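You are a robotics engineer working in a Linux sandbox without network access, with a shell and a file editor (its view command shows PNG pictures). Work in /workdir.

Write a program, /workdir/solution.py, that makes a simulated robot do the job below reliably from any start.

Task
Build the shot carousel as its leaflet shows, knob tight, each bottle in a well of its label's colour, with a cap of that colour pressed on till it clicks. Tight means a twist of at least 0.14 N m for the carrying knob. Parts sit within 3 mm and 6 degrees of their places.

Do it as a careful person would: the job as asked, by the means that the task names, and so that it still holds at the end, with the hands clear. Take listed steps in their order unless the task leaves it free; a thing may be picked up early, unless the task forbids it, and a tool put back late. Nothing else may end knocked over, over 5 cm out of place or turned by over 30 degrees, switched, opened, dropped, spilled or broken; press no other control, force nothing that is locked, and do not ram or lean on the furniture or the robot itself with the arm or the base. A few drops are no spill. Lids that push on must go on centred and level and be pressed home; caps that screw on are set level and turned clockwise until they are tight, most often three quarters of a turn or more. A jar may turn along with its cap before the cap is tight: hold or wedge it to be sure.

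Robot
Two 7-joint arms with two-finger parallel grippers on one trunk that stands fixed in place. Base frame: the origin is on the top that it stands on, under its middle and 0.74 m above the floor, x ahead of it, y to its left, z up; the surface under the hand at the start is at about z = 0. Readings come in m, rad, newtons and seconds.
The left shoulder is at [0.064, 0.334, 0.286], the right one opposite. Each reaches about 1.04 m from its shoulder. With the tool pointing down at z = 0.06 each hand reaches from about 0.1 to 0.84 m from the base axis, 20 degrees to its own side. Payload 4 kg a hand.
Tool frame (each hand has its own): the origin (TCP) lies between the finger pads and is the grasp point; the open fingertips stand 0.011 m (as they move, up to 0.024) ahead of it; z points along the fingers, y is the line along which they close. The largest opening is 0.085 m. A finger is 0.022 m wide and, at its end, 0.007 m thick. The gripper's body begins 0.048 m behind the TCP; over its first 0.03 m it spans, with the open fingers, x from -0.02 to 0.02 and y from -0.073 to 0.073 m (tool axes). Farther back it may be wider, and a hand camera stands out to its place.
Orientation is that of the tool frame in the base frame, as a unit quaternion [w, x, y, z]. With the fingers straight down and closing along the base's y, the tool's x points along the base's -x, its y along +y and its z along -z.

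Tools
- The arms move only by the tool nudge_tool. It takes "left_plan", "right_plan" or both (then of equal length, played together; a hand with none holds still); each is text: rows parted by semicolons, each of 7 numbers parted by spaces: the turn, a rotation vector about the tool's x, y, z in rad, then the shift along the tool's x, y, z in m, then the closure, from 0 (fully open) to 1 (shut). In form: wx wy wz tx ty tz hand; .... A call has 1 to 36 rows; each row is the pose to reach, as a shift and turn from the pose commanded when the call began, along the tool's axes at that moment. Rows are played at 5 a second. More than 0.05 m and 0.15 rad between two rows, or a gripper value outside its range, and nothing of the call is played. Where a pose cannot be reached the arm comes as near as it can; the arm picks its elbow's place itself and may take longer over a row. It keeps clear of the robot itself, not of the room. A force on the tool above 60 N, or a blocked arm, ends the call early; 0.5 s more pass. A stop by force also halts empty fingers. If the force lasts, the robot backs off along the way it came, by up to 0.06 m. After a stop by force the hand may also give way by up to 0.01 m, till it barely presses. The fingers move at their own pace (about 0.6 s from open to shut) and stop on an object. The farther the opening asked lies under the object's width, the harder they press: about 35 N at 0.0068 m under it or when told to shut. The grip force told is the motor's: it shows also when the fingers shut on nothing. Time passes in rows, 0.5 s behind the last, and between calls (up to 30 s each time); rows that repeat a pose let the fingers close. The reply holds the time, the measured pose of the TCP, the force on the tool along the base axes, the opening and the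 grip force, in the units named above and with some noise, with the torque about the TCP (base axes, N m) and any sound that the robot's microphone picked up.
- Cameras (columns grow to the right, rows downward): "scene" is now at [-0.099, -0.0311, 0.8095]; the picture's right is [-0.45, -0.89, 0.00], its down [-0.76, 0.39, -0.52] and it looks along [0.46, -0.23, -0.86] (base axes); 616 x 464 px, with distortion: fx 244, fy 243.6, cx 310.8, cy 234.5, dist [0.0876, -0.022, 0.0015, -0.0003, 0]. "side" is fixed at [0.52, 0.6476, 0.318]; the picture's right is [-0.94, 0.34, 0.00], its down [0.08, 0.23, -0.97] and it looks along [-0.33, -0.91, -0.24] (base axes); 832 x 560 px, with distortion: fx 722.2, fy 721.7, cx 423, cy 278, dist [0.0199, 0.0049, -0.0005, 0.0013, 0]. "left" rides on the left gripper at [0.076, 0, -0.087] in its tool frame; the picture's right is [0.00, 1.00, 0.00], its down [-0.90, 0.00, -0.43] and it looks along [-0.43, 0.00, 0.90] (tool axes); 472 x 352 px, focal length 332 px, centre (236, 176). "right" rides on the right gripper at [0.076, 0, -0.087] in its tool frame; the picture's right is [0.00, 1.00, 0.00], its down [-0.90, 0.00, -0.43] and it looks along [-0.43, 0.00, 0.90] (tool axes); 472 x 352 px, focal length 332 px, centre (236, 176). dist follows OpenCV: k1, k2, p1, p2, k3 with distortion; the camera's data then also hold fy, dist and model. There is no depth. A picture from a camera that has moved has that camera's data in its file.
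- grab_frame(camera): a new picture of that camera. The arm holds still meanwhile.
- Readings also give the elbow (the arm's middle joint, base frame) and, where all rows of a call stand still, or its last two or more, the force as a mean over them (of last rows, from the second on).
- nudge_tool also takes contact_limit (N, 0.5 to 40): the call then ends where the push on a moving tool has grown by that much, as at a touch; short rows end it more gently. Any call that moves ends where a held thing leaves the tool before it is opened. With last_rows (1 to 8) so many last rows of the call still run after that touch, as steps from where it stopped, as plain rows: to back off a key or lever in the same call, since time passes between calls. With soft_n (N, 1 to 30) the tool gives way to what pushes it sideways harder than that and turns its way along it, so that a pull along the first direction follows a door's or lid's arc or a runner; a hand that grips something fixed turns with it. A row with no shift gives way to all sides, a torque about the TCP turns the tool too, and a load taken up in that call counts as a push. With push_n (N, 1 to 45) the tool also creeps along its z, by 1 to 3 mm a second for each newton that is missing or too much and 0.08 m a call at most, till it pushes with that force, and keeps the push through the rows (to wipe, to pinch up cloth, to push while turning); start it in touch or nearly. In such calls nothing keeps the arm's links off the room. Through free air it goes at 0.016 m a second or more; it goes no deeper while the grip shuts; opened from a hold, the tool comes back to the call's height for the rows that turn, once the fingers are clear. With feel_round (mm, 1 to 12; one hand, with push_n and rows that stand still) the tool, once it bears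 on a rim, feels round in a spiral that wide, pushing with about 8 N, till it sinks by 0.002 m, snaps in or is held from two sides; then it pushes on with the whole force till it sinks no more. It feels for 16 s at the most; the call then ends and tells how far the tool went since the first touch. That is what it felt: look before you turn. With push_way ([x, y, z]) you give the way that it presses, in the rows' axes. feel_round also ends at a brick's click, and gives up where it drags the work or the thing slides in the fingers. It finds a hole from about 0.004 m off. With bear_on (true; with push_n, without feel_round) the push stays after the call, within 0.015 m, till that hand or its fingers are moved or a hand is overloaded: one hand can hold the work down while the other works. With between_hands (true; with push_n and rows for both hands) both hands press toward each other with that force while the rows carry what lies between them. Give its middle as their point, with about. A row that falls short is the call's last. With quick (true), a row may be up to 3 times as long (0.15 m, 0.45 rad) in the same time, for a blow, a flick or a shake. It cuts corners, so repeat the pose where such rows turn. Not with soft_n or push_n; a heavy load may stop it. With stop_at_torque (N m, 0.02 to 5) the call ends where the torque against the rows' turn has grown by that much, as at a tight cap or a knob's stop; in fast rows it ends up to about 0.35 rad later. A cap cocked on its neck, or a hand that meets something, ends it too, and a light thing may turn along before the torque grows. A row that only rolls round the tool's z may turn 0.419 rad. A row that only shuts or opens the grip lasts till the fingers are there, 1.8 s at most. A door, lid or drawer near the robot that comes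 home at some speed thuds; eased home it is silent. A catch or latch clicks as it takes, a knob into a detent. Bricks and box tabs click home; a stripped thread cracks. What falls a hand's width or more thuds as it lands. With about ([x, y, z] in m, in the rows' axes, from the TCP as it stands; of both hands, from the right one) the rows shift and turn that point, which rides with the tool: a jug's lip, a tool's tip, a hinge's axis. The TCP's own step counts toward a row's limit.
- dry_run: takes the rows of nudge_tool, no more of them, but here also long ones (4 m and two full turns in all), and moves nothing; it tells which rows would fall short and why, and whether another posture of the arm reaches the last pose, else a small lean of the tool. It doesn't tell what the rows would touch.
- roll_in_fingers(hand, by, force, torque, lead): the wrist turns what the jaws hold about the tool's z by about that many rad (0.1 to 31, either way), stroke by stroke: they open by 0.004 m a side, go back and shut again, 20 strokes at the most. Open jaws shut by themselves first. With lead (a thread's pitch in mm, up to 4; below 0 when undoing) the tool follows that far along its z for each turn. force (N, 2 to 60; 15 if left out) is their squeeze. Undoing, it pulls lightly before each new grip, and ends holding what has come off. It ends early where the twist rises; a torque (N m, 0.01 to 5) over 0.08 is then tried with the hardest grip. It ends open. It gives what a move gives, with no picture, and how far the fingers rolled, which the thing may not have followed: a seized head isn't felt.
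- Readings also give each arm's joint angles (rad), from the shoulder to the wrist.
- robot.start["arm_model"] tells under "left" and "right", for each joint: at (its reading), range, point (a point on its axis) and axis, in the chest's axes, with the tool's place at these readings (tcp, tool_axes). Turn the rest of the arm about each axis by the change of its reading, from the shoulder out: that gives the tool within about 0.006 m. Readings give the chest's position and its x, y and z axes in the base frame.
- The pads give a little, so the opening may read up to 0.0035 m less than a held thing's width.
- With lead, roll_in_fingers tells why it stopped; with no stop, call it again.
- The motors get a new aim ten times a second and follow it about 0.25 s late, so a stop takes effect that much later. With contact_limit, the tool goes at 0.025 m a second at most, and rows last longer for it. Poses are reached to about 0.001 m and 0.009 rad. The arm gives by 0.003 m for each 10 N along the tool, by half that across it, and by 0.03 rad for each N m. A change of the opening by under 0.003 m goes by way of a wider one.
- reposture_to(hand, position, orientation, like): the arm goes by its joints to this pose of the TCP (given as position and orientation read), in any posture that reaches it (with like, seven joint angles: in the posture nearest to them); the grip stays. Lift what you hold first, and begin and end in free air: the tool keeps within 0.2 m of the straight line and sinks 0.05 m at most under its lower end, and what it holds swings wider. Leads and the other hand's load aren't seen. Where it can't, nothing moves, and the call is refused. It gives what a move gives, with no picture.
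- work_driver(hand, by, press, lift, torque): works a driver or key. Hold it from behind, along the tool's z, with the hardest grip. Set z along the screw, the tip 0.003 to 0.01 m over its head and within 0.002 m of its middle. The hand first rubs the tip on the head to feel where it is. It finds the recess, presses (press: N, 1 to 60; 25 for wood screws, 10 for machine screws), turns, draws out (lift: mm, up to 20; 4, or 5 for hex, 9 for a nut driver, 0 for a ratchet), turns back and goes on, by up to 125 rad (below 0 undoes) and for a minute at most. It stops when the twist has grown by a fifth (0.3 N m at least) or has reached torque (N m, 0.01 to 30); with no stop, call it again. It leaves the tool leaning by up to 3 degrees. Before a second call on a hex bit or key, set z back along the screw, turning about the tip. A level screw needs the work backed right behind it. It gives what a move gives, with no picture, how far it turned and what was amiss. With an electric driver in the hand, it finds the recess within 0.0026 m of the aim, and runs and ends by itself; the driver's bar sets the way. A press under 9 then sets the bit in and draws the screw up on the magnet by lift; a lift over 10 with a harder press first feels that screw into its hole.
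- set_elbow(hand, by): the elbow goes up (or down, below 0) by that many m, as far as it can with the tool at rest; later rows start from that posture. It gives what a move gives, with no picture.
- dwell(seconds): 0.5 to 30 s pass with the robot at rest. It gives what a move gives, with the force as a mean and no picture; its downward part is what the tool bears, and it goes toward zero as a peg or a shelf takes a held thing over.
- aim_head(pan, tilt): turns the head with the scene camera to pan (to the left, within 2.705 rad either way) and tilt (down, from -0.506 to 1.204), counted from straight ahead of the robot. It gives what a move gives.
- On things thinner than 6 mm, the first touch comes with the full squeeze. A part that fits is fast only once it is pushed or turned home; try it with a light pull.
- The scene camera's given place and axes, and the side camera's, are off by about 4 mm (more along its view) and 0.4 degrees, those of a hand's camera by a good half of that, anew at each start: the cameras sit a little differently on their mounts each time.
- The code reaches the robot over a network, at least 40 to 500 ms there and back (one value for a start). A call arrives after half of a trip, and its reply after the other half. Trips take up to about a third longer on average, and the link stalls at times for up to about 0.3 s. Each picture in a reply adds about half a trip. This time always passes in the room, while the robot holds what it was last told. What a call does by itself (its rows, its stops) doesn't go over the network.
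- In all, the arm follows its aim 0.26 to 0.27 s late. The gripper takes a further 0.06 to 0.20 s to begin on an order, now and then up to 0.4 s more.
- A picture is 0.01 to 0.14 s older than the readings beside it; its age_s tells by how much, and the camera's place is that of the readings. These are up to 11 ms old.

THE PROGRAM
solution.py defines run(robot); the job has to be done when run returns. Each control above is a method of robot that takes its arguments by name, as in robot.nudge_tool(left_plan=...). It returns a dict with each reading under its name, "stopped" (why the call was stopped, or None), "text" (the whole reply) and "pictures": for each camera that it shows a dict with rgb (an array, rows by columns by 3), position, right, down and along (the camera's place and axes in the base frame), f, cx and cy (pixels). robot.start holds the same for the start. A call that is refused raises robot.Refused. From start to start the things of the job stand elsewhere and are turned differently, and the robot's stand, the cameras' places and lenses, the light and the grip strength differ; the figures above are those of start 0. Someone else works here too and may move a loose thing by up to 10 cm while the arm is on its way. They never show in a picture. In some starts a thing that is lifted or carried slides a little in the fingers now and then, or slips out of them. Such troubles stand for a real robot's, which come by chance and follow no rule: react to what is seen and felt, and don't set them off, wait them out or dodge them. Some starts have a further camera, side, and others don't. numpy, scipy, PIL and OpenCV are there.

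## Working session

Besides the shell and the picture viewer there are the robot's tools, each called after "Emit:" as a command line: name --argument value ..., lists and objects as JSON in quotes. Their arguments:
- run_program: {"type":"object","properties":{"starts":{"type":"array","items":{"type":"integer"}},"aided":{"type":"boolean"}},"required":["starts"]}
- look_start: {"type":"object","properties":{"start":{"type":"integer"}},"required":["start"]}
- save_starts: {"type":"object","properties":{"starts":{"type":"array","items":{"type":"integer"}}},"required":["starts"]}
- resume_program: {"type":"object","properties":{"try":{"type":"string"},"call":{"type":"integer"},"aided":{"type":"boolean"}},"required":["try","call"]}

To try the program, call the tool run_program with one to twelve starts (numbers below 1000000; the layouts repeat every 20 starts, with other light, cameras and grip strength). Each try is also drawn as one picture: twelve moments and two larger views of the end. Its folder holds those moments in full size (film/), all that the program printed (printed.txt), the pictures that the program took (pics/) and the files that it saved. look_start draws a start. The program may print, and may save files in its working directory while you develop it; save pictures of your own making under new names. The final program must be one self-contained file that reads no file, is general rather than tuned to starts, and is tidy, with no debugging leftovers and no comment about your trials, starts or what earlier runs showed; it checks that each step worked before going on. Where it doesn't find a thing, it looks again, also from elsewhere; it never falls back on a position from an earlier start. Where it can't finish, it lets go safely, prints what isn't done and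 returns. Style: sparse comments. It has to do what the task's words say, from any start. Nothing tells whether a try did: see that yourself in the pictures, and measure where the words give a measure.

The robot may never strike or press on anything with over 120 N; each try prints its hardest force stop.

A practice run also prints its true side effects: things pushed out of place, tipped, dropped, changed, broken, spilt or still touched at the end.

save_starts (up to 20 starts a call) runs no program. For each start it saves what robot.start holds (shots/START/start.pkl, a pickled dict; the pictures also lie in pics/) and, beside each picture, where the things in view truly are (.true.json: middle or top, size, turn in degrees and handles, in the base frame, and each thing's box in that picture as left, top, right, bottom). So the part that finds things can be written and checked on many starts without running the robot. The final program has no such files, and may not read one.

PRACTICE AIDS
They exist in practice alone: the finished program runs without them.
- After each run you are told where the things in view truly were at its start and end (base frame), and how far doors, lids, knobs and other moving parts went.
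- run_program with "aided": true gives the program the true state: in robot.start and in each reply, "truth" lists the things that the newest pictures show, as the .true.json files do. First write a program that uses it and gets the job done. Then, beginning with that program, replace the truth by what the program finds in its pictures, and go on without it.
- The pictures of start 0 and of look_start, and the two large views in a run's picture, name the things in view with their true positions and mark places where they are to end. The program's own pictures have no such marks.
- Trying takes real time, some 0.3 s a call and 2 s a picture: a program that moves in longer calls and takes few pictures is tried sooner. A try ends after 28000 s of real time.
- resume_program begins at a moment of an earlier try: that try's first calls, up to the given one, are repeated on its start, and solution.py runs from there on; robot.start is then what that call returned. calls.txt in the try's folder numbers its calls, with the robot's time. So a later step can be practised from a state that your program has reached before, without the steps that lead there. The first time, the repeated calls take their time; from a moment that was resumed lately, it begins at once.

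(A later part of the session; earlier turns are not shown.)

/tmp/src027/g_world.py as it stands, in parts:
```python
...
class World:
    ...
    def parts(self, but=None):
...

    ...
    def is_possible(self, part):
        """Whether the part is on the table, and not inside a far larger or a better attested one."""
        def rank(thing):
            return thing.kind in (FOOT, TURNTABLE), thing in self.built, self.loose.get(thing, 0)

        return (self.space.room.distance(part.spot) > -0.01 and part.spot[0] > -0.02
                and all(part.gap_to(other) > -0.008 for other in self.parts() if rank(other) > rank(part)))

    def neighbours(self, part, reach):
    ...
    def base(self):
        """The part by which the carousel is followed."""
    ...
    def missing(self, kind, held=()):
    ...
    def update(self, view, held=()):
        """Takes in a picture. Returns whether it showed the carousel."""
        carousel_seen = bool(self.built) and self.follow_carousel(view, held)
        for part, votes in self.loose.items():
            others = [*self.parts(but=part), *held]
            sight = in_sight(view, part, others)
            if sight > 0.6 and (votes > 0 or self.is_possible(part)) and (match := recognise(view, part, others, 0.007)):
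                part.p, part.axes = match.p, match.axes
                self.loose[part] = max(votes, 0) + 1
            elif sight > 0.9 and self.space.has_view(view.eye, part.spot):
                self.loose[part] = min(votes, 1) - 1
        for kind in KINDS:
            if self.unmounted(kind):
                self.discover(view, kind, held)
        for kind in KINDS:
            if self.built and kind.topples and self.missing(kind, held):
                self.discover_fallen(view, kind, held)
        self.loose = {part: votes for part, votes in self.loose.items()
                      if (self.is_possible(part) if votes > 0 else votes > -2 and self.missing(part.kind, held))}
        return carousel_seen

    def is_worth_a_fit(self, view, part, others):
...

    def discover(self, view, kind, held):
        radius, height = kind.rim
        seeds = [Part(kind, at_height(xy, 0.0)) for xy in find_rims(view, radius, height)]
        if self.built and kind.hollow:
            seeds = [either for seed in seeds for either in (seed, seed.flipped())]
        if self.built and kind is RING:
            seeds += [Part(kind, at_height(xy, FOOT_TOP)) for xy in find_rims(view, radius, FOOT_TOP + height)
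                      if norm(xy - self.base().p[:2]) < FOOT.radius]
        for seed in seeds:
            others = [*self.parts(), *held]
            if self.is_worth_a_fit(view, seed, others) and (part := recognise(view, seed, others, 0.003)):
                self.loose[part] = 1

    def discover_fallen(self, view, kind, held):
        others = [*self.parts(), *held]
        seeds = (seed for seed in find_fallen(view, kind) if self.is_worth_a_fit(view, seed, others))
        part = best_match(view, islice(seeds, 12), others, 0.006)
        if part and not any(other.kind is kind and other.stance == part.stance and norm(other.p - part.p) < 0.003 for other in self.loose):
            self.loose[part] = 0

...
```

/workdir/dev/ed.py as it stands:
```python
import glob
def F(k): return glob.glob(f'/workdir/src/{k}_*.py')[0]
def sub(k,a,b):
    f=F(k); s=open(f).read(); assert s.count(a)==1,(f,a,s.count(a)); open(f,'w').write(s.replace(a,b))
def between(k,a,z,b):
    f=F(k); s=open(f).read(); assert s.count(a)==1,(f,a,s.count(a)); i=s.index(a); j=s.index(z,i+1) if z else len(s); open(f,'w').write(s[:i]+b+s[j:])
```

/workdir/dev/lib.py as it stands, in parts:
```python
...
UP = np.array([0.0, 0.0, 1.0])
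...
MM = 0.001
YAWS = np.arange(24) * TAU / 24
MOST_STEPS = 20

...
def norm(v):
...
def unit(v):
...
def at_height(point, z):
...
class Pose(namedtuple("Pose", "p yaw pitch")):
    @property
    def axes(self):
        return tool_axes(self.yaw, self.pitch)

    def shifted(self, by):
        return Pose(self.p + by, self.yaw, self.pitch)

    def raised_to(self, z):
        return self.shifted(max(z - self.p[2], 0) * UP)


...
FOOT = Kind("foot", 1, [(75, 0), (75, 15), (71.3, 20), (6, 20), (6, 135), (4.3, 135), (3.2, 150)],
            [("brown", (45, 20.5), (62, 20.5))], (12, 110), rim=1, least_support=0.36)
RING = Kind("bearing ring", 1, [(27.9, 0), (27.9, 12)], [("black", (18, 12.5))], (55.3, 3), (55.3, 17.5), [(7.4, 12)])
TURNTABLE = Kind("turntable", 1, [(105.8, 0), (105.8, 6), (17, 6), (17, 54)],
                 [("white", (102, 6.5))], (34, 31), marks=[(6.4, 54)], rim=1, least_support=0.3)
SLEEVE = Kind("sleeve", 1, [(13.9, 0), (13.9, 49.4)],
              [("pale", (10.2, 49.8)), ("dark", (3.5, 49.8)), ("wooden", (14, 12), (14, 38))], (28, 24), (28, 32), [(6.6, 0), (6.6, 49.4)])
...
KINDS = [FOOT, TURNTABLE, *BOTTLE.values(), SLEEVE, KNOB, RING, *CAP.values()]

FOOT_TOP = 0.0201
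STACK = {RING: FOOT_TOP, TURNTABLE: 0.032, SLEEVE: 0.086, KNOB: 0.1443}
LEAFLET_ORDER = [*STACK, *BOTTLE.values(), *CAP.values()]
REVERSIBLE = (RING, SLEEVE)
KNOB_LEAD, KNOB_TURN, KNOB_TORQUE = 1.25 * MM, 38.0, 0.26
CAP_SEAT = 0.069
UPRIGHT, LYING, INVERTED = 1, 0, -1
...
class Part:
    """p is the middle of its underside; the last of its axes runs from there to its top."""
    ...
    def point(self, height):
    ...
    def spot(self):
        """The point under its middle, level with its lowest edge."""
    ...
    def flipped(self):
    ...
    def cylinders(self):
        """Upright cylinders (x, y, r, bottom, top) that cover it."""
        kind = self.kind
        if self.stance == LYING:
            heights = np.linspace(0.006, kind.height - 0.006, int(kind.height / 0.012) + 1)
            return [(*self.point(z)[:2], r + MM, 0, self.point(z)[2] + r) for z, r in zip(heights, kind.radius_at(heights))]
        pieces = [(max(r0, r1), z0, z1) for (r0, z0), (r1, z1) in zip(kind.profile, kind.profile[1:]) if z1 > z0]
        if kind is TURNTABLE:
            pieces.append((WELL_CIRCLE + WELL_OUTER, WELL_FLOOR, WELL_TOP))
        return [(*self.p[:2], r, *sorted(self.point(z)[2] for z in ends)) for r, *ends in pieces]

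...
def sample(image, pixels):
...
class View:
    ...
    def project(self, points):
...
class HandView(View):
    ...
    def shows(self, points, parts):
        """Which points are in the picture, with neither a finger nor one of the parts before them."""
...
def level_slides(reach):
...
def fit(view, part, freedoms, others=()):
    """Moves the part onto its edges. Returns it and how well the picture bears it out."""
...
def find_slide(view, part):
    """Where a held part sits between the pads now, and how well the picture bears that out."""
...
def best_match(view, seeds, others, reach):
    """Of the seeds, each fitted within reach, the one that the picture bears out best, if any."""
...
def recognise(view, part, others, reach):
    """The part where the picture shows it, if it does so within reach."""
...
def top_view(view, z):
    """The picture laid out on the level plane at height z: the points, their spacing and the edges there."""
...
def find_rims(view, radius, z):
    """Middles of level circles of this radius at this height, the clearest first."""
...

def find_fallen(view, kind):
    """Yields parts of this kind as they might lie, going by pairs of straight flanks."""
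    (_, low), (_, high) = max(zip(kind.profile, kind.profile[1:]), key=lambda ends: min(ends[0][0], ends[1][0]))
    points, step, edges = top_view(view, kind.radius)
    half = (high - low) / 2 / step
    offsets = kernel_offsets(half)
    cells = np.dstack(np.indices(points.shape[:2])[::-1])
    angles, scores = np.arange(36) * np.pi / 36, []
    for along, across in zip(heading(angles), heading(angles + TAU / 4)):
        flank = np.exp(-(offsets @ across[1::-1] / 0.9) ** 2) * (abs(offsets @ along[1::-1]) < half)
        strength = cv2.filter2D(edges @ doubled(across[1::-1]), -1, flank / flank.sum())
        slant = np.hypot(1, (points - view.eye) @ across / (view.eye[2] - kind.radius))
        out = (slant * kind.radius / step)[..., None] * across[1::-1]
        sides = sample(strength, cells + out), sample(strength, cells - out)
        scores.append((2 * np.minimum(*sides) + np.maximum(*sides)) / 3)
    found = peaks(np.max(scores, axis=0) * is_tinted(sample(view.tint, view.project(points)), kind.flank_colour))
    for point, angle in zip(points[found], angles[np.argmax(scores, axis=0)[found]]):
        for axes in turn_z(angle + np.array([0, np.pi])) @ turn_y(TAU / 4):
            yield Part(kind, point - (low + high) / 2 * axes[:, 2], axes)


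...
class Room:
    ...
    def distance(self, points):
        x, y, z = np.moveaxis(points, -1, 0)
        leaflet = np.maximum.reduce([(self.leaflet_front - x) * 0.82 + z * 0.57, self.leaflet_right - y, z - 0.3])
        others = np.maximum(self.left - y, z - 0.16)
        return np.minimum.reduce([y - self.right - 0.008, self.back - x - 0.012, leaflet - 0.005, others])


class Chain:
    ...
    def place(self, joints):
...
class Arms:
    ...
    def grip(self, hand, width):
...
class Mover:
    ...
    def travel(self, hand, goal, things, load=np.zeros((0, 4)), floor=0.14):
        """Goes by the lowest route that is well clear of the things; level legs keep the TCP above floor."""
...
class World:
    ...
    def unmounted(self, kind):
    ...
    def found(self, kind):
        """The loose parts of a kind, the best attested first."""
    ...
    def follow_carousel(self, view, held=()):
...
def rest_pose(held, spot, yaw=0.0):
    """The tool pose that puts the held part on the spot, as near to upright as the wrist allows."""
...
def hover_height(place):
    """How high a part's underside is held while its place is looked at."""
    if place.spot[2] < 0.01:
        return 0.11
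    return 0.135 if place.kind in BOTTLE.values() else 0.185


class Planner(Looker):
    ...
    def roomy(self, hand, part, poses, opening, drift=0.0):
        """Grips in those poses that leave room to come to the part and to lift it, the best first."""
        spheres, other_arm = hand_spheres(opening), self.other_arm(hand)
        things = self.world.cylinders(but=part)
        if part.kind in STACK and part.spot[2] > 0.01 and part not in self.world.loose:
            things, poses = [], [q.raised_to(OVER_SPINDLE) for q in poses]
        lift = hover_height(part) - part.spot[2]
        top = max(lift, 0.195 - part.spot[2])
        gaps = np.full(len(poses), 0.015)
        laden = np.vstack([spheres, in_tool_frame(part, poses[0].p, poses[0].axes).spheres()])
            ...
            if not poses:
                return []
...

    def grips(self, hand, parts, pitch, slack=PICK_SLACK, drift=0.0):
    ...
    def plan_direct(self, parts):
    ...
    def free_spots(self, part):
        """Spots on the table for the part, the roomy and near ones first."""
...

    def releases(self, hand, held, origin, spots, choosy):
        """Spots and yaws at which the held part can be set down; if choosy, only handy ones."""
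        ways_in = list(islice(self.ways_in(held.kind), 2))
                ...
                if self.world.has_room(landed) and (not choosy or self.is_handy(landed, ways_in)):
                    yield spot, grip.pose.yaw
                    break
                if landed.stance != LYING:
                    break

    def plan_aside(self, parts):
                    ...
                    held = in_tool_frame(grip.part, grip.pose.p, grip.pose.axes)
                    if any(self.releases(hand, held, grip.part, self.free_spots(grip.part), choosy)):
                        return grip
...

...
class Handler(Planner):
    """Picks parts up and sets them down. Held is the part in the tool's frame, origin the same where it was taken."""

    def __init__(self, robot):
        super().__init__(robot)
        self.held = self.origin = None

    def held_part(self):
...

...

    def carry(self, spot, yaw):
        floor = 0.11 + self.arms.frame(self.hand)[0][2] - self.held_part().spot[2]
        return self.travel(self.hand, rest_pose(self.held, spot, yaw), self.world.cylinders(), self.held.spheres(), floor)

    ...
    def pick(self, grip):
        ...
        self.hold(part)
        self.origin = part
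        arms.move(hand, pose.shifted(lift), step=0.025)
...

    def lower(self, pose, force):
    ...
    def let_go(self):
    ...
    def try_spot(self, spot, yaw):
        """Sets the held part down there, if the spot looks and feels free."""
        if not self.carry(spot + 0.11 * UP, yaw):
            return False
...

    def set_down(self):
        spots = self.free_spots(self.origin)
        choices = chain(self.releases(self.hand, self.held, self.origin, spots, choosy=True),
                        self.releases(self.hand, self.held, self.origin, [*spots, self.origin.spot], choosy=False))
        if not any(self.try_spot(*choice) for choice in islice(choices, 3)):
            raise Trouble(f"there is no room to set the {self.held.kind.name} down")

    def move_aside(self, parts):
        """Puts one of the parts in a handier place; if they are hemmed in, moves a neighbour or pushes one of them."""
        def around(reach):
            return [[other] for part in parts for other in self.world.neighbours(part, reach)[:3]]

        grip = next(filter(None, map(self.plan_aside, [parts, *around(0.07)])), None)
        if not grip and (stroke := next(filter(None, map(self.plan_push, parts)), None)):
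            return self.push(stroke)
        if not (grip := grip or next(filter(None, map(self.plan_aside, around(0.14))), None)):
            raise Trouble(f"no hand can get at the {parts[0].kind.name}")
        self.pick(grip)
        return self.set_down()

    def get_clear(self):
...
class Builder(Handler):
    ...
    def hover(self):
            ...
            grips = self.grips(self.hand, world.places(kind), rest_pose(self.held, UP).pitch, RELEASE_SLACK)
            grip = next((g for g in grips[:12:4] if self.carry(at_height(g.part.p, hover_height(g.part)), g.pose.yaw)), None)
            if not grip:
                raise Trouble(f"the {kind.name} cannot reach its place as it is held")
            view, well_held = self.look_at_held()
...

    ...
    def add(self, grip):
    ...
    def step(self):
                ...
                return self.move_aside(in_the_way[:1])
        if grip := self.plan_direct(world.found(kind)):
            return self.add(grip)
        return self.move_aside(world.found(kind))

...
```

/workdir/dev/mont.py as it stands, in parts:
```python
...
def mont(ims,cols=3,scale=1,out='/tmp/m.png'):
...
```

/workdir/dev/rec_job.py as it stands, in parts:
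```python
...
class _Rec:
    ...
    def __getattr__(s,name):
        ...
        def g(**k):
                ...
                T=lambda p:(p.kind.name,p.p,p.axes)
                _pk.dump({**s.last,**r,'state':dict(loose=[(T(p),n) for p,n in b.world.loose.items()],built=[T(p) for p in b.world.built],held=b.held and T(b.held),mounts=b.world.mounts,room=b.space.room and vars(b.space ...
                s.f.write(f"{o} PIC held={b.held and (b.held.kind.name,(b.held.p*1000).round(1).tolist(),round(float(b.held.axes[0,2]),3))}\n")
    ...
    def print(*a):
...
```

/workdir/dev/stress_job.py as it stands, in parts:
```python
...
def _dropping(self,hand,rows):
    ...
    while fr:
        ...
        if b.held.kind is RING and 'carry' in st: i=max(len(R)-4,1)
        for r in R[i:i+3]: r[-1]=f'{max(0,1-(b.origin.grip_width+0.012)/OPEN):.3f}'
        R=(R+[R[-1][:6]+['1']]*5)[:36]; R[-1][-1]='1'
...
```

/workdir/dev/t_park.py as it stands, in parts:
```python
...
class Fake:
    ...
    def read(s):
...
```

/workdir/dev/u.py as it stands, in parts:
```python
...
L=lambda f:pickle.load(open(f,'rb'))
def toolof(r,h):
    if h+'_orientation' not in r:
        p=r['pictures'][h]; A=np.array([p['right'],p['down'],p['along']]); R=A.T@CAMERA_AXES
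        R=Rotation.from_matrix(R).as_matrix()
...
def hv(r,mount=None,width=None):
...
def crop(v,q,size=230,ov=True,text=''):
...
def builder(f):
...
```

```bash
cd /workdir && S(){ dev/lg $1 $2 $3 170 | grep -v "check_hold\|view_of/grip\|find_carousel" | sed 's/ E\[[^]]*\]//; s/ Tz[^ ]*//'; }; S 027_start73 214 256 | grep "reach_round\|###\|PIC\|approach/travel"; S 027_start73 520 566 | grep "reach_round\|###\|PIC\|approach/travel"; S 027_start78 183 200; S 027_start78 82 87; cat > /tmp/a.py <<'E'
from u import *
ims=[]
for f in ['73/g0220','73/g0253','73/g0532','73/g0563','78/g0086','78/g0191','78/g0195','78/g0199','71/g0160']:
    n=int(f[-4:]); f=min(glob.glob(f'runs/027_start{f[:2]}/g*.pkl'),key=lambda g:abs(int(g[-8:-4])-n))
    r=L(f); h=[k for k in r['pictures']][0]
    im=r['pictures'][h]['rgb'][:,:,::-1].copy(); cv2.putText(im,f[-12:-4],(2,14),0,0.5,(255,0,0),1); ims.append(im)
mont(ims,3)
E
dev/py /tmp/a.py
```

```text
216 step/clear_doubts/view_of/picture PIC held=None
218 pick/make_sure/approach/travel t392 l [512.8, 51.1, 104.5] F[-0.3, -0.2, -0.4] w52.0  
220 pick/make_sure/approach/picture PIC held=None
221 move_aside/pick/reach_round/move t398 l [500.6, 89.3, 50.0] F[0.4, 0.3, 0.0] w52.0  STOP17: touch
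### Trying again: the fingers met something at the knob.
229 pick/make_sure/approach/travel t411 l [516.3, 50.8, 106.1] F[0.2, 0.2, 0.5] w52.0  
231 pick/make_sure/approach/picture PIC held=None
232 move_aside/pick/reach_round/move t418 l [501.9, 88.1, 50.4] F[-0.2, 0.7, 0.1] w52.0  STOP17: touch
### Trying again: the fingers met something at the knob.
240 pick/make_sure/approach/travel t436 l [515.4, 51.8, 105.1] F[-0.2, -0.8, -0.6] w51.9  
242 pick/make_sure/approach/picture PIC held=None
243 move_aside/pick/reach_round/move t442 l [501.8, 88.8, 47.2] F[0.3, 0.6, -0.5] w51.9  STOP17: touch
### Trying again: the fingers met something at the knob.
251 pick/make_sure/approach/travel t459 l [517.9, 52.7, 106.6] F[1.2, 0.8, -0.7] w52.0  
253 pick/make_sure/approach/picture PIC held=None
254 move_aside/pick/reach_round/move t466 l [502.5, 89.2, 46.2] F[-0.4, 0.0, -0.1] w52.0  STOP18: touch
### Trying again: the fingers met something at the knob.
528 run/advance/step/picture PIC held=None
530 pick/make_sure/approach/travel t1025 r [512.8, -135.6, 105.6] F[0.5, -0.3, -0.4] w51.1  
532 pick/make_sure/approach/picture PIC held=None
533 move_aside/pick/reach_round/move t1031 r [512.2, -175.7, 45.9] F[-0.4, 0.2, 0.6] w51.1  STOP18: touch
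### Trying again: the fingers met something at the ginger bottle.
543 step/clear_doubts/view_of/picture PIC held=None
545 pick/make_sure/approach/travel t1052 r [515.0, -133.3, 107.3] F[0.5, -0.1, 0.2] w51.1  
547 pick/make_sure/approach/picture PIC held=None
548 move_aside/pick/reach_round/move t1059 r [510.3, -183.7, 34.7] F[0.3, 0.2, 0.3] w51.1  STOP21: touch
### Trying again: the fingers met something at the ginger bottle.
558 step/clear_doubts/view_of/picture PIC held=None
559 approach/travel/straighten/reposture t1084 r [514.3, -134.0, 259.7] F[-0.2, 0.4, -0.7] w85.4  
561 pick/make_sure/approach/travel t1087 r [514.8, -134.5, 105.2] F[-0.1, 0.8, -0.8] w51.4  
563 pick/make_sure/approach/picture PIC held=None
564 move_aside/pick/reach_round/move t1094 r [510.7, -182.5, 35.3] F[0.3, 0.0, 0.2] w51.4  STOP21: touch
### Trying again: the fingers met something at the ginger bottle.
183 step/pick/reach_round/move t304 r [485.9, 83.5, 41.2] F[0.7, 0.7, -0.7] w51.3  
184 pick/close_on/settle/move t305 r [484.9, 84.1, 41.1] F[0.0, 0.5, 0.5] w51.3  
185 step/pick/close_on/grip t306 r [484.4, 84.4, 41.3] F[1.0, 1.1, 0.3] w35.9  
### DROP knob lift 4/7
186 advance/step/pick/move t310 r [484.9, 82.9, 151.4] F[0.6, -0.3, -0.7] w0.0  
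### Trying again: the knob has slipped out of the fingers.
194 step/clear_doubts/view_of/travel t323 r [553.2, 65.2, 267.5] F[-0.9, -1.0, 1.1] w85.1  
196 step/clear_doubts/view_of/picture PIC held=None
198 step/clear_doubts/view_of/travel t330 r [483.4, 78.3, 276.6] F[-0.2, -0.6, 0.3] w85.1  
200 step/clear_doubts/view_of/picture PIC held=None
82 advance/step/pick/move t135 r [494.7, 0.2, 132.7] F[0.9, 0.4, -1.0] w55.4  
84 hover/<genexpr>/carry/travel t137 r [359.5, -157.0, 209.1] F[-0.7, 0.2, -0.4] w55.4  
86 step/hover/look_at_held/picture PIC held=('bearing ring', [0.3, 0.0, 23.2], -0.006)
### Trying again: the bearing ring has slid too far in the fingers.
87 advance/get_clear/raise_held/move t140 r [359.0, -156.0, 212.9] F[0.0, -1.4, -0.7] w55.4  
```

View /tmp/m.png

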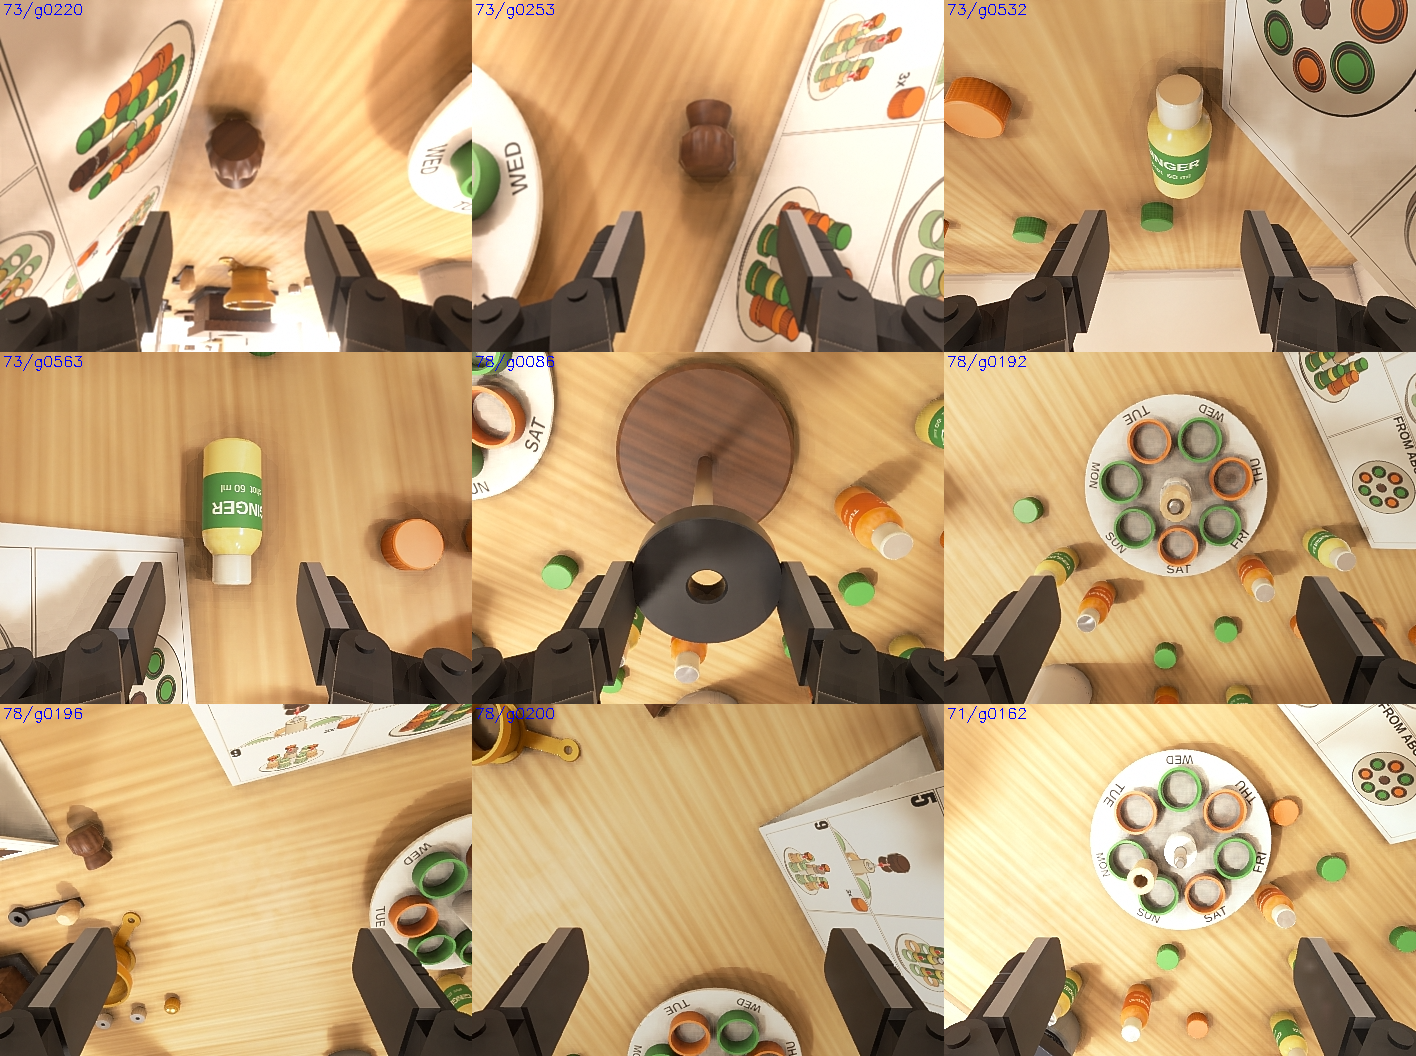

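```bash
cd /workdir && cat > /tmp/a.py <<'E'
from u import *
ims=[]
for f in ['78/g0086','76/g0089']:
    b=builder(f'runs/027_start{f}.pkl'); v=b.view; h=b.held_part(); q,s=find_slide(v,h)
    print(f,s,(q.middle-h.middle)*1000,q.axes[:,2]-h.axes[:,2],fit(v,h,level_slides(0.001))[1])
    ims+=[crop(v,h,300),crop(v,q,300)]
mont(ims,4)
def ground(v,u):
    d=np.r_[(np.array(u)-v.centre)/v.focal,1]@v.axes; return v.eye-d*v.eye[2]/d[2]
b=builder('runs/027_start73/g0563.pkl'); print(b.space.room,ground(b.view,(183,187)),ground(b.view,(195,340)))
b=builder('runs/027_start73/g0253.pkl'); print(ground(b.view,(828-472,0)),ground(b.view,(690-472,350)))
E
dev/py /tmp/a.py
```

```text
78/g0086 0.6711526487768006 [ 1.0078 -1.2637 -5.2774] [-0.0108 -0.0063 -0.0001] 0.1623028740883856
76/g0089 0.647706058608185 [ 0.2936  0.6794 -8.8764] [-0.   -0.01 -0.  ] 0.18835354434786272
Room(right=np.float64(-0.5519999999999992), back=np.float64(0.7599999999999993), leaflet_front=np.float64(0.5399999999999995), leaflet_right=np.float64(-0.17999999999999883), left=np.float64(0.36986620229904077)) [ 0.5436 -0.1761  0.    ] [ 0.5406 -0.0811  0.    ]
[0.5322 0.2481 0.    ] [ 0.5311 -0.011   0.    ]
```

View /tmp/m.png

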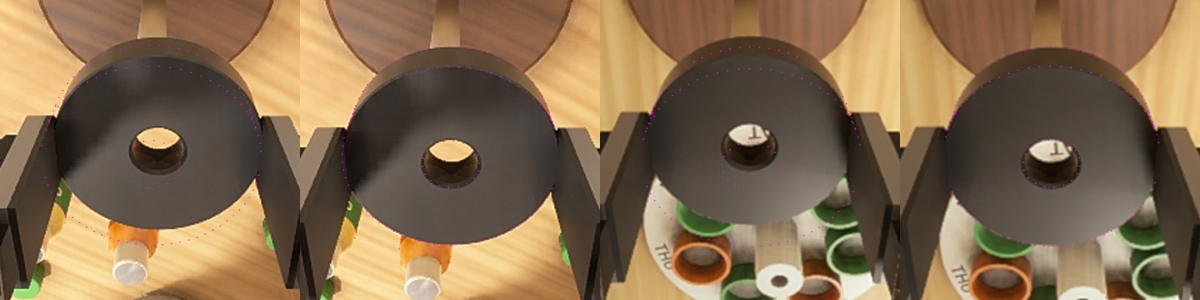

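```bash
cd /workdir && cat > /tmp/a.py <<'E'
from u import *
for run in sorted(glob.glob('runs/02[67]_*')):
    fs=sorted(glob.glob(run+'/g*.pkl')); s=L(fs[-1])['state']; room=s['room']; obs=[]
    for f in fs[2:70]:
        r=L(f)
        if 'scene' in r['pictures']: continue
        v=hv(r,s['mounts'])
        for y in room['leaflet_right']+np.array([0.04,0.12,0.2,0.28,0.36]):
            xs=room['leaflet_front']+np.arange(-0.03,0.04,0.0005); P=np.c_[xs,0*xs+y,0*xs]
            if not v.shows(P,[]).all() or unit(v.eye-P[60])[2]<0.5: continue
            t=sample(v.tint,v.project(P))[:,2]
            if abs(t[:15]).max()<0.12 and t[-30:].mean()<-0.25:
                i=np.argmax(t<t[-30:].mean()/2); obs.append((xs[i],y-room['leaflet_right']-0.2,(xs[i]-v.eye[0])/v.eye[2]))
    o=np.array(obs)
    if len(o)<8: continue
    r=least_squares(lambda p:(p[0]+p[1]*o[:,1]+p[2]*o[:,2]-o[:,0])*1000,[room['leaflet_front'],0,0],loss='soft_l1')
    print(run[5:],len(o),'dx',round((r.x[0]-room['leaflet_front'])*1000,1),'rot',round(r.x[1],3),'z',round(r.x[2]*1000,1),'res',np.median(abs(r.fun)).round(1))
E
dev/py /tmp/a.py
```

```text
026_start60 53 dx 8.1 rot 0.027 z 1.3 res 0.7
026_start61 28 dx -3.8 rot -0.002 z 5.4 res 0.3
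026_start62 22 dx -1.8 rot -0.006 z 3.4 res 0.4
026_start63 35 dx 1.6 rot -0.03 z 3.8 res 0.4
026_start64 74 dx 3.6 rot -0.007 z 4.8 res 0.5
026_start65 22 dx -12.8 rot -0.004 z 4.0 res 0.5
026_start66 30 dx 0.8 rot 0.001 z 4.1 res 0.6
026_start67 27 dx -2.8 rot 0.01 z 4.3 res 0.3
026_start68 29 dx -4.7 rot -0.007 z 7.4 res 2.0
026_start75 39 dx -5.8 rot -0.023 z 4.3 res 0.3
027_start69 27 dx 2.1 rot -0.004 z 3.4 res 0.6
027_start70 22 dx -2.2 rot -0.007 z 2.8 res 0.5
027_start71 35 dx -2.7 rot 0.017 z 4.2 res 0.4
027_start72 56 dx 4.8 rot -0.013 z 3.3 res 0.4
027_start73 33 dx -11.5 rot -0.024 z 6.0 res 1.2
027_start74 35 dx -2.0 rot -0.005 z 4.5 res 0.6
027_start76 58 dx 4.4 rot 0.008 z 4.9 res 0.4
027_start77 25 dx -17.2 rot 0.001 z 2.3 res 0.7
027_start78 34 dx -8.5 rot -0.001 z 4.8 res 0.3
027_start79 32 dx -4.9 rot 0.001 z 4.9 res 0.4
```

```bash
cd /workdir && cat dev/t_drop.py dev/t_plan.py; sed -n 1,45p dev/t_park.py
```

```text
from t_plan import *
import copy
def scene(b0,rng):
    b=copy.copy(b0); b=setup(b0) if isinstance(b0,int) else b
    w=b.world; order=[k for k in LEAFLET_ORDER for _ in range(len(w.found(k)))]; n=rng.choice([0,*range(2,len(order))])
    for i,k in enumerate(order[:n+1]):
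        if k is TURNTABLE:
            for p in w.neighbours(w.built[0],k.radius+.008):
                if p.kind is not k: p.p=b.free_spots(p)[0]
        p=rng.choice(w.found(k)); del w.loose[p]
        if i<n: w.mount(rng.choice(w.places(k)).spun(rng.uniform(0,TAU)))
    while True:
        at=p.p+rng.normal(0,.035,3)+(w.built[0].p-p.p)*rng.uniform()*(rng.uniform()<.3)
        tilt=rng.choice([0,TAU/4,np.pi]) if 'cap' in k.name else 0 if k is RING else TAU/4
        q=Part(k,np.zeros(3),turn_z(rng.uniform(0,TAU))@turn_y(tilt)).put_on(at_height(at,0.0)); S=q.spheres()[:,:3]
        if w.has_room(q) and b.space.room.distance(S).min()>-.008 and cylinder_distance(S,b.space.stands).min()>0 and at[0]>0: break
    w.loose={x:n for x,n in w.loose.items() if x.kind is not k or rng.uniform()<2}; w.loose[q]=9
    return b,q
def solve(b,q):
    w=b.world
    for i in range(14):
      try:
        mine=[q] if q in w.loose else [p for p in w.loose if p.kind is q.kind][-1:]; q=mine[0]
        if b.plan_direct(mine): return 'ok  '+b.out
        b.move_aside(mine)
      except Trouble as e:
        b.out+=f' !{str(e)[:22]}'
        if 'no hand' in str(e) or b.held: break
    return 'FAIL'+b.out
def case(n):
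    t0=time.time(); b,q=scene(n%20,np.random.default_rng(n)); sp=b.space; c=b.world.built[0].p
    d=f'{n} {q.kind.name} s{q.stance} {q.middle[:2].round(2)} car {norm((q.middle-c)[:2]):.2f} room {sp.room.distance(q.spot):.2f} stand {cylinder_distance(q.spot,sp.stands):.2f}'
    return solve(b,q)+f' | {d} {time.time()-t0:.0f}s'
if __name__=='__main__':
    N=eval(sys.argv[1]); R=[]
    for o in Pool(2).imap(case,N):
        R.append(o)
        if o[:2]!='ok' or len(sys.argv)>2: print(o,flush=True)
    print(sum(o[:2]=='ok' for o in R),'of',len(R),[int(o.split('| ')[1].split()[0]) for o in R if o[:2]!='ok'])
from u import *
from multiprocessing import Pool
from t_park import Fake
import lib; lib.recognise=lambda *a:None
FULL={int(d.split('start')[1]):f for d,f in L('/workdir/dev/rec.pkl')[1].items()}; K={k.name:k for k in KINDS}
class Dry(Builder):
    out=''
    def picture(s): return None
    def look_at_held(s): return None,True
    def check_hold(s): pass
    def close_on(s,part,pose): s.arms.grip(s.hand,part.grip_width)
    def lower(s,pose,force): s.arms.move(s.hand,pose); return 0
    def pick(s,g): super().pick(g); s.out+=f' {g.part.kind.name[:2]}:{g.hand[0]}{g.pose.pitch or ""}'
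    def push(s,g): super().push(g); s.world.loose[g.part]=5; s.out+=f' PUSH{norm(g.lift):.2f},{g.pose.pitch}'
    def let_go(s):
        if s.held_part().spot[2]<.01: s.out+=f'>s{s.held_part().stance}'
        super().let_go()
def setup(s):
    r=Fake(L(f'/workdir/shots/{s}/start.pkl')); b=Dry(r)
    b.space.room=find_room([View(r.start['pictures']['scene'])])
    for h in HANDS: b.park(h,b.ANYTHING)
    T=json.load(open(glob.glob(f'/workdir/shots/{s}/**/*scene.true.json',recursive=True)[0])); T=truth_parts(T['things'] if isinstance(T,dict) else T)
    if s in FULL: T=[Part(K[k],at_height(p,0.0)) for k,p in FULL[s]]
    w=b.world; w.loose={p:1 for p in T}; b.space.room.left=w.found(TURNTABLE)[0].p[1]+0.136; w.mount(w.found(FOOT)[0]); r.log.clear()
    def update(view,held=()):
        for p in w.loose: w.loose[p]+=1
        return True
    w.update=update
    return b
def one(s):
    b=setup(s); w=b.world; t0=time.time(); b.out=f'{s}:'
    for kind in LEAFLET_ORDER:
        n=0
        while w.found(kind):
          try:
            n+=1
            if n>20: return b.out+' FAIL'
            near=[p for p in w.neighbours(w.built[0],kind.radius+.008) if p.kind is not kind] if kind is TURNTABLE else []
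            if near: b.move_aside(near[:1]); continue
            g=b.plan_direct(w.found(kind))
            if not g: b.move_aside(w.found(kind)); continue
            b.pick(g); place,yaw=b.hover(); b.arms.move(b.hand,rest_pose(b.held,place.p,yaw).raised_to(OVER_SPINDLE))
            if kind is KNOB: b.out+=f'({b.free_turn(-1):.1f},{b.free_turn(1):.1f})'
            b.held=None; w.mount(place); b.withdraw()
          except Trouble as e:
            b.out+=f' !{e}'
            if b.held: b.get_clear()
    lg=b.robot.log
    return b.out+f' {time.time()-t0:.0f}s sim {b.robot.t:.0f} rp{sum("P" in x for x in lg)} x{lg.count("x")} ref{lg.count("REFUSED")}'
if __name__=='__main__':
    for o in Pool(2).imap(one,map(int,sys.argv[1:]) if sys.argv[1:] else range(20)): print(o)
from u import *
from kin import Kin,Rot
from multiprocessing import Pool
class Refused(Exception): pass
class Fake:
    Refused=Refused
    def __init__(s,start):
        s.start=start; s.k={h:Kin(start['arm_model'][h]) for h in HANDS}; s.q={h:np.array(start[h+'_joint angles']) for h in HANDS}; s.log=[]; s.w={h:OPEN for h in HANDS}; s.t=0
    def read(s):
        r={'stopped':None}
        for h in HANDS:
            p,R,P,_=s.k[h].fk(s.q[h]); x,y,z,w=Rot.from_matrix(R).as_quat()
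            r.update({h+'_position':p,h+'_orientation':[w,x,y,z],h+'_width':s.w[h],h+'_joint angles':s.q[h],h+'_elbow':P[3]})
        return r
    def rows(s,k):
        h='left' if 'left_plan' in k else 'right'; rows=np.array([r.split() for r in k[h+'_plan'].split(';')],float); K=s.k[h]; q=s.q[h]; p,R,_,_=K.fk(q); last=np.zeros(7); bad=False
        for row in rows:
            for r in np.linspace(last,row,int(max(norm(row[:3]-last[:3])/.08,norm(row[3:6]-last[3:6])/.025))+2)[1:]:
                q,e=K.ik(q,p+R@r[3:6],R@turn(r[:3])); bad|=e>.004
            last=row
        return h,q,bad,rows
    def dry_run(s,**k):
        bad=s.rows(k)[2]; s.log+=['x']*int(bad); return {'text':'would fall short' if bad else ''}
    def nudge_tool(s,**k):
        h,s.q[h],bad,rows=s.rows(k); s.w[h]=OPEN*(1-rows[-1,6]); s.t+=.2*len(rows)+.8; s.log.append(f'{h[0]}{len(rows)}'); return s.read()
    def reposture_to(s,hand,position,orientation,like):
        w,x,y,z=orientation; K=s.k[hand]; q,e=K.ik(np.array(like),np.array(position),Rot.from_quat([x,y,z,w]).as_matrix())
        P=np.array([K.fk(j)[0] for j in np.linspace(s.q[hand],q,20)]); dev=norm(P-np.linspace(P[0],P[-1],20)).max()
        if e>.004 or dev>.2 or P[:,2].min()<min(P[0,2],P[-1,2])-.05: s.log.append('REFUSED'); raise Refused()
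        s.q[hand]=q; s.t+=7; s.log.append(f'{hand[0].upper()}P{dev*100:.0f}'); return s.read()
def one(n):
    r=Fake(L(f'shots/{n}/start.pkl')); b=Mover(r); b.space.room=find_room([View(r.start['pictures']['scene'])]); t0=time.time()
    if not b.space.room: return f'{n} noroom'
    try:
        for h in HANDS: b.park(h,Looker.ANYTHING)
    except Trouble as e: r.log.append(str(e))
    return f'{n} {time.time()-t0:.0f}s '+' '.join(r.log)
if __name__=='__main__':
    import os
    for o in Pool(2).imap(one,sorted(map(int,os.listdir('shots')))): print(o)
```

```bash
cd /workdir && PYTHONPATH=dev python3 - <<'E'
from ed import *
sub('a','MOST_STEPS = 20','MOST_STEPS = 30')
sub('d','leaflet - 0.005','leaflet - 0.009')
# parts that have fallen onto the carousel
sub('c','''def find_fallen(view, kind):
    """Yields parts of this kind as they might lie, going by pairs of straight flanks."""''','''def find_fallen(view, kind, level):
    """Yields parts of this kind as they might lie at that level, going by pairs of straight flanks."""''')
sub('c','top_view(view, kind.radius)','top_view(view, level + kind.radius)')
sub('c','(view.eye[2] - kind.radius))','(view.eye[2] - level - kind.radius))')
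sub('b','FOOT_TOP = 0.0201\nSTACK = {RING: FOOT_TOP,','STACK = {RING: 0.02,')
sub('b','REVERSIBLE = (RING, SLEEVE)\n','FLAT_TOP = {FOOT: 0.0201, TURNTABLE: 0.0557}\nREVERSIBLE = (RING, SLEEVE)\n')
between('g','    def discover(self, view','        part = best_match(view, islice','''    def discover(self, view, kind, held, level):
        radius, height = kind.rim
        for xy in find_rims(view, radius, level + height):
            upright, others = Part(kind, at_height(xy, level)), [*self.parts(), *held]
            for seed in [upright] + [upright.flipped()] * bool(self.built and kind.hollow):
                if self.is_worth_a_fit(view, seed, others) and (part := recognise(view, seed, others, 0.003)):
                    self.loose[part] = int(level == 0)

    def discover_fallen(self, view, kind, held, level):
        others = [*self.parts(), *held]
        seeds = (seed for seed in find_fallen(view, kind, level) if self.is_worth_a_fit(view, seed, others))
''')
sub('g','''                self.discover(view, kind, held)
        for kind in KINDS:
            if self.built and kind.topples and self.missing(kind, held):
                self.discover_fallen(view, kind, held)
''','''                self.discover(view, kind, held, 0.0)
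        for kind in KINDS:
            if self.built and kind.topples and self.missing(kind, held):
                self.discover_fallen(view, kind, held, 0.0)
                for discover in (self.discover_fallen, self.discover) if carousel_seen else ():
                    discover(view, kind, held, FLAT_TOP[self.base().kind])
''')
sub('g','''"""Whether the part is on the table, and not''','''"""Whether the part is on the table or the carousel, and not''')
sub('g','''part.spot[0] > -0.02
''','''part.spot[0] > -0.02
                and (part.spot[2] < 0.01 or norm((part.spot - self.base().p)[:2]) < 0.08)
''')
sub('i','''    def releases(self, hand, held, origin, spots, choosy):
        """Spots and yaws at which the held part can be set down; if choosy, only handy ones."""''','''    def plan_release(self, hand, held, origin, spots, choosy):
        """The first of the spots on which the held part can be set down, and the yaw; if choosy, only a handy one."""''')
sub('i','''                    yield spot, grip.pose.yaw
                    break
                if landed.stance != LYING:
                    break
''','''                    return spot, grip.pose.yaw
                if landed.stance != LYING:
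                    break
        return None
''')
sub('i','if any(self.releases(hand, held, grip.part, self.free_spots(grip.part), choosy)):','if self.plan_release(hand, held, grip.part, self.free_spots(grip.part), choosy):')
between('j','    def set_down(self):','    def move_aside','''    def set_down(self):
        for choosy in (True, False):
            spots = iter(self.free_spots(self.taken.part))
            for _ in range(8):
                choice = self.plan_release(self.hand, self.held, self.taken.part, spots, choosy)
                if choice and self.try_spot(*choice):
                    return
        self.put_back()

    def put_back(self):
        """Lowers the held part to where it was taken or, with no way there, onto whatever is under it."""
        _, hand, _, pose, lift = self.taken
        self.failed += [pose, pose]
        if not self.carry(pose.shifted(lift)):
            pose = self.arms.pose(hand).shifted(-self.held_part().spot[2] * UP)
        self.lower(pose, 4)
        self.world.loose[self.held_part()] = 0
        self.let_go()

''')
sub('j','''    def carry(self, spot, yaw):''','''    def carry(self, pose):''')
sub('j','self.travel(self.hand, rest_pose(self.held, spot, yaw), self.world','self.travel(self.hand, pose, self.world')
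sub('j','if not self.carry(spot + 0.11 * UP, yaw):','if not self.carry(rest_pose(self.held, spot + 0.11 * UP, yaw)):')
sub('j','''            grip = next((g for g in grips[:12:4] if self.carry(at_height(g.part.p, hover_height(g.part)), g.pose.yaw)), None)
            if not grip:
                raise''','''            for grip in grips[:12:4]:
                if self.carry(rest_pose(self.held, at_height(grip.part.p, hover_height(grip.part)), grip.pose.yaw)):
                    break
            else:
                raise''')
sub('j','origin the same where it was taken."""','taken the grip that took it."""')
sub('j','self.held = self.origin = None','self.held = self.taken = None')
sub('j','self.origin = part','self.taken = grip._replace(pose=pose)')
f=F('j'); s=open(f).read(); open(f,'w').write(s.replace('self.origin','self.taken.part'))
s=open('dev/rec_job.py').read(); open('dev/rec_job.py','w').write(s.replace('b.origin and T(b.origin)','b.taken and T(b.taken.part)'))
s=open('dev/stress_job.py').read(); open('dev/stress_job.py','w').write(s.replace('b.origin','b.taken.part'))
E
grep -n "origin\|find_fallen\|discover" dev/*.py | grep -v "^dev/lib" | cut -c1-160; sed -n 72,125p src/g_world.py
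```

```text
dev/drop_job.py:8:            b.approach(g); b.reach_round(part,g.pose); b.close_on(part,g.pose); del w.loose[part]; b.hold(part); b.origin=part; A.move(g.hand,
dev/drop_job.py:23:                b.approach(g); b.reach_round(g.part,g.pose); b.close_on(g.part,g.pose); del w.loose[g.part]; b.hold(g.part); b.origin=g.part;
dev/rec_job.py:28:                _pk.dump({**s.last,**r,'state':dict(loose=[(T(p),n) for p,n in b.world.loose.items()],built=[T(p) for p in b.world.built],held
dev/resume_job.py:12:        b.held=P(s['held']); b.origin=P(s.get('origin')); b.hand=list(r['pictures'])[0]
        return self.unmounted(kind) > len(self.found(kind)) + sum(part.kind is kind for part in held)

    def update(self, view, held=()):
        """Takes in a picture. Returns whether it showed the carousel."""
        carousel_seen = bool(self.built) and self.follow_carousel(view, held)
        for part, votes in self.loose.items():
            others = [*self.parts(but=part), *held]
            sight = in_sight(view, part, others)
            if sight > 0.6 and (votes > 0 or self.is_possible(part)) and (match := recognise(view, part, others, 0.007)):
                part.p, part.axes = match.p, match.axes
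                self.loose[part] = max(votes, 0) + 1
            elif sight > 0.9 and self.space.has_view(view.eye, part.spot):
                self.loose[part] = min(votes, 1) - 1
        for kind in KINDS:
            if self.unmounted(kind):
                self.discover(view, kind, held, 0.0)
        for kind in KINDS:
            if self.built and kind.topples and self.missing(kind, held):
                self.discover_fallen(view, kind, held, 0.0)
                for discover in (self.discover_fallen, self.discover) if carousel_seen else ():
                    discover(view, kind, held, FLAT_TOP[self.base().kind])
        self.loose = {part: votes for part, votes in self.loose.items()
                      if (self.is_possible(part) if votes > 0 else votes > -2 and self.missing(part.kind, held))}
        return carousel_seen

    def is_worth_a_fit(self, view, part, others):
        return (self.is_possible(part) and in_sight(view, part, others) > 0.6
                and (part.kind is TURNTABLE or not wrong_colours(view, part, others)))

    def discover(self, view, kind, held, level):
        radius, height = kind.rim
        for xy in find_rims(view, radius, level + height):
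            upright, others = Part(kind, at_height(xy, level)), [*self.parts(), *held]
            for seed in [upright] + [upright.flipped()] * bool(self.built and kind.hollow):
                if self.is_worth_a_fit(view, seed, others) and (part := recognise(view, seed, others, 0.003)):
                    self.loose[part] = int(level == 0)

    def discover_fallen(self, view, kind, held, level):
        others = [*self.parts(), *held]
        seeds = (seed for seed in find_fallen(view, kind, level) if self.is_worth_a_fit(view, seed, others))
        part = best_match(view, islice(seeds, 12), others, 0.006)
        if part and not any(other.kind is kind and other.stance == part.stance and norm(other.p - part.p) < 0.003 for other in self.loose):
            self.loose[part] = 0

    def follow_carousel(self, view, held=()):
        base = self.base()
        radius, height = base.kind.rim
        others = [*self.parts(but=base), *held]
        match = in_sight(view, base, held) > 0.3 and recognise(view, base, others, 0.006)
        if not match:
            for xy in find_rims(view, radius, base.p[2] + height)[:2]:
                seed = Part(base.kind, at_height(xy, base.p[2]), base.axes)
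                match = match or (in_sight(view, seed, held) > 0.6 and recognise(view, seed, held, 0.004))
        if match:
```

```bash
cd /workdir && PYTHONPATH=dev python3 - <<'E'
from ed import *
sub('b','''            heights = np.linspace(0.006, kind.height - 0.006, int(kind.height / 0.012) + 1)
            return [(*self.point(z)[:2], r + MM, 0, self''','''            heights, bottom = np.linspace(0.006, kind.height - 0.006, int(kind.height / 0.012) + 1), self.spot[2]
            return [(*self.point(z)[:2], r + MM, bottom, self''')
sub('j','''        if grip := self.plan_direct(world.found(kind)):
            return self.add(grip)
        return self.move_aside(world.found(kind))''','''        parts = [part for part in world.found(kind) if not part.is_on_table] or world.found(kind)
        if grip := self.plan_direct(parts):
            return self.add(grip)
        return self.move_aside(parts)''')
sub('b','''    @property
    def footprint(self):''','''    @property
    def is_on_table(self):
        return self.spot[2] < 0.01

    @property
    def footprint(self):''')
sub('g','(part.spot[2] < 0.01 or','(part.is_on_table or')
sub('g','int(level == 0)','int(part.is_on_table)')
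sub('i','if place.spot[2] < 0.01:','if place.is_on_table:')
sub('i','part.spot[2] > 0.01 and part not','not part.is_on_table and part not')
E
cat > dev/t_top.py <<'E'
from u import *
from multiprocessing import Pool
def one(f):
    if 'scene' in L(f)['pictures']: return None
    b=builder(f); w=b.world; v=b.view; held=[b.held_part()] if b.held else []
    if not w.built or not w.follow_carousel(v,held): return None
    if 'step/picture' in L(f)['state']['where']: return None
    out=[]
    for kind in KINDS:
        if kind.topples and w.unmounted(kind):
            for d in (w.discover_fallen,w.discover): d(v,kind,held,FLAT_TOP[w.base().kind])
    return [(f[5:-4],p.kind.name,p.stance,round(float(norm((p.spot-w.base().p)[:2])),3),len(w.built)) for p in w.loose if not p.is_on_table]
if __name__=='__main__':
    fs=sorted(glob.glob(sys.argv[1]))[::int(sys.argv[2])]
    R=[r for r in Pool(2).map(one,fs) if r is not None]
    print(len(R),'views',sum(map(bool,R)),'with finds')
    for r in sum(R,[])[:40]: print(r)
E
time dev/py dev/t_top.py 'runs/02[45]_*/g*.pkl' 3;  dev/py dev/t_top.py 'runs/027_start71/g0[12]*.pkl' 1
```

```text
230 views 84 with finds
('024_start40/g0122', 'knob', 1, 0.062, 3)
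('024_start40/g0141', 'knob', 1, 0.061, 4)
('024_start40/g0141', 'orange cap', 1, 0.062, 4)
('024_start40/g0141', 'orange cap', 1, 0.067, 4)
('024_start40/g0141', 'orange cap', 1, 0.062, 4)
('024_start40/g0225', 'turmeric bottle', 1, 0.067, 5)
('024_start40/g0225', 'orange cap', 1, 0.065, 5)
('024_start40/g0225', 'orange cap', 1, 0.066, 5)
('024_start40/g0225', 'orange cap', 1, 0.065, 5)
('024_start40/g0305', 'ginger bottle', 1, 0.062, 6)
('024_start40/g0305', 'turmeric bottle', 1, 0.062, 6)
('024_start40/g0305', 'turmeric bottle', 1, 0.03, 6)
('024_start40/g0305', 'turmeric bottle', 1, 0.03, 6)
('024_start40/g0305', 'orange cap', 1, 0.06, 6)
('024_start40/g0305', 'orange cap', 1, 0.058, 6)
('024_start40/g0305', 'orange cap', 1, 0.059, 6)
('024_start40/g0348', 'ginger bottle', 1, 0.07, 7)
('024_start40/g0348', 'turmeric bottle', 1, 0.07, 7)
('024_start40/g0410', 'turmeric bottle', 1, 0.07, 9)
('024_start40/g0410', 'turmeric bottle', 1, 0.074, 9)
('024_start40/g0410', 'orange cap', 0, 0.055, 9)
('024_start40/g0427', 'turmeric bottle', 1, 0.072, 10)
('024_start40/g0427', 'turmeric bottle', 1, 0.076, 10)
('024_start40/g0464', 'turmeric bottle', 1, 0.066, 11)
('024_start40/g0464', 'turmeric bottle', 1, 0.066, 11)
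('024_start41/g0186', 'turmeric bottle', 1, 0.066, 5)
('024_start41/g0186', 'turmeric bottle', 1, 0.067, 5)
('024_start41/g0186', 'orange cap', 1, 0.065, 5)
('024_start41/g0186', 'orange cap', 1, 0.053, 5)
('024_start41/g0267', 'ginger bottle', 1, 0.038, 5)
('024_start41/g0267', 'turmeric bottle', 1, 0.038, 5)
('024_start41/g0267', 'turmeric bottle', 1, 0.042, 5)
('024_start41/g0267', 'orange cap', 1, 0.055, 5)
('024_start41/g0286', 'orange cap', 0, 0.051, 6)
('024_start41/g0309', 'ginger bottle', 1, 0.031, 7)
('024_start41/g0309', 'turmeric bottle', 1, 0.036, 7)
('024_start41/g0309', 'turmeric bottle', 1, 0.031, 7)
('024_start41/g0309', 'orange cap', 1, 0.054, 7)
('024_start42/g0216', 'ginger bottle', 1, 0.066, 5)
('024_start42/g0216', 'turmeric bottle', 1, 0.063, 5)
Still running in the background as job /tmp/bash_jobs.1000/eae5f94e96cf (pid 8878).
real	9m29.663s
user	16m19.051s
sys	1m20.101s
```

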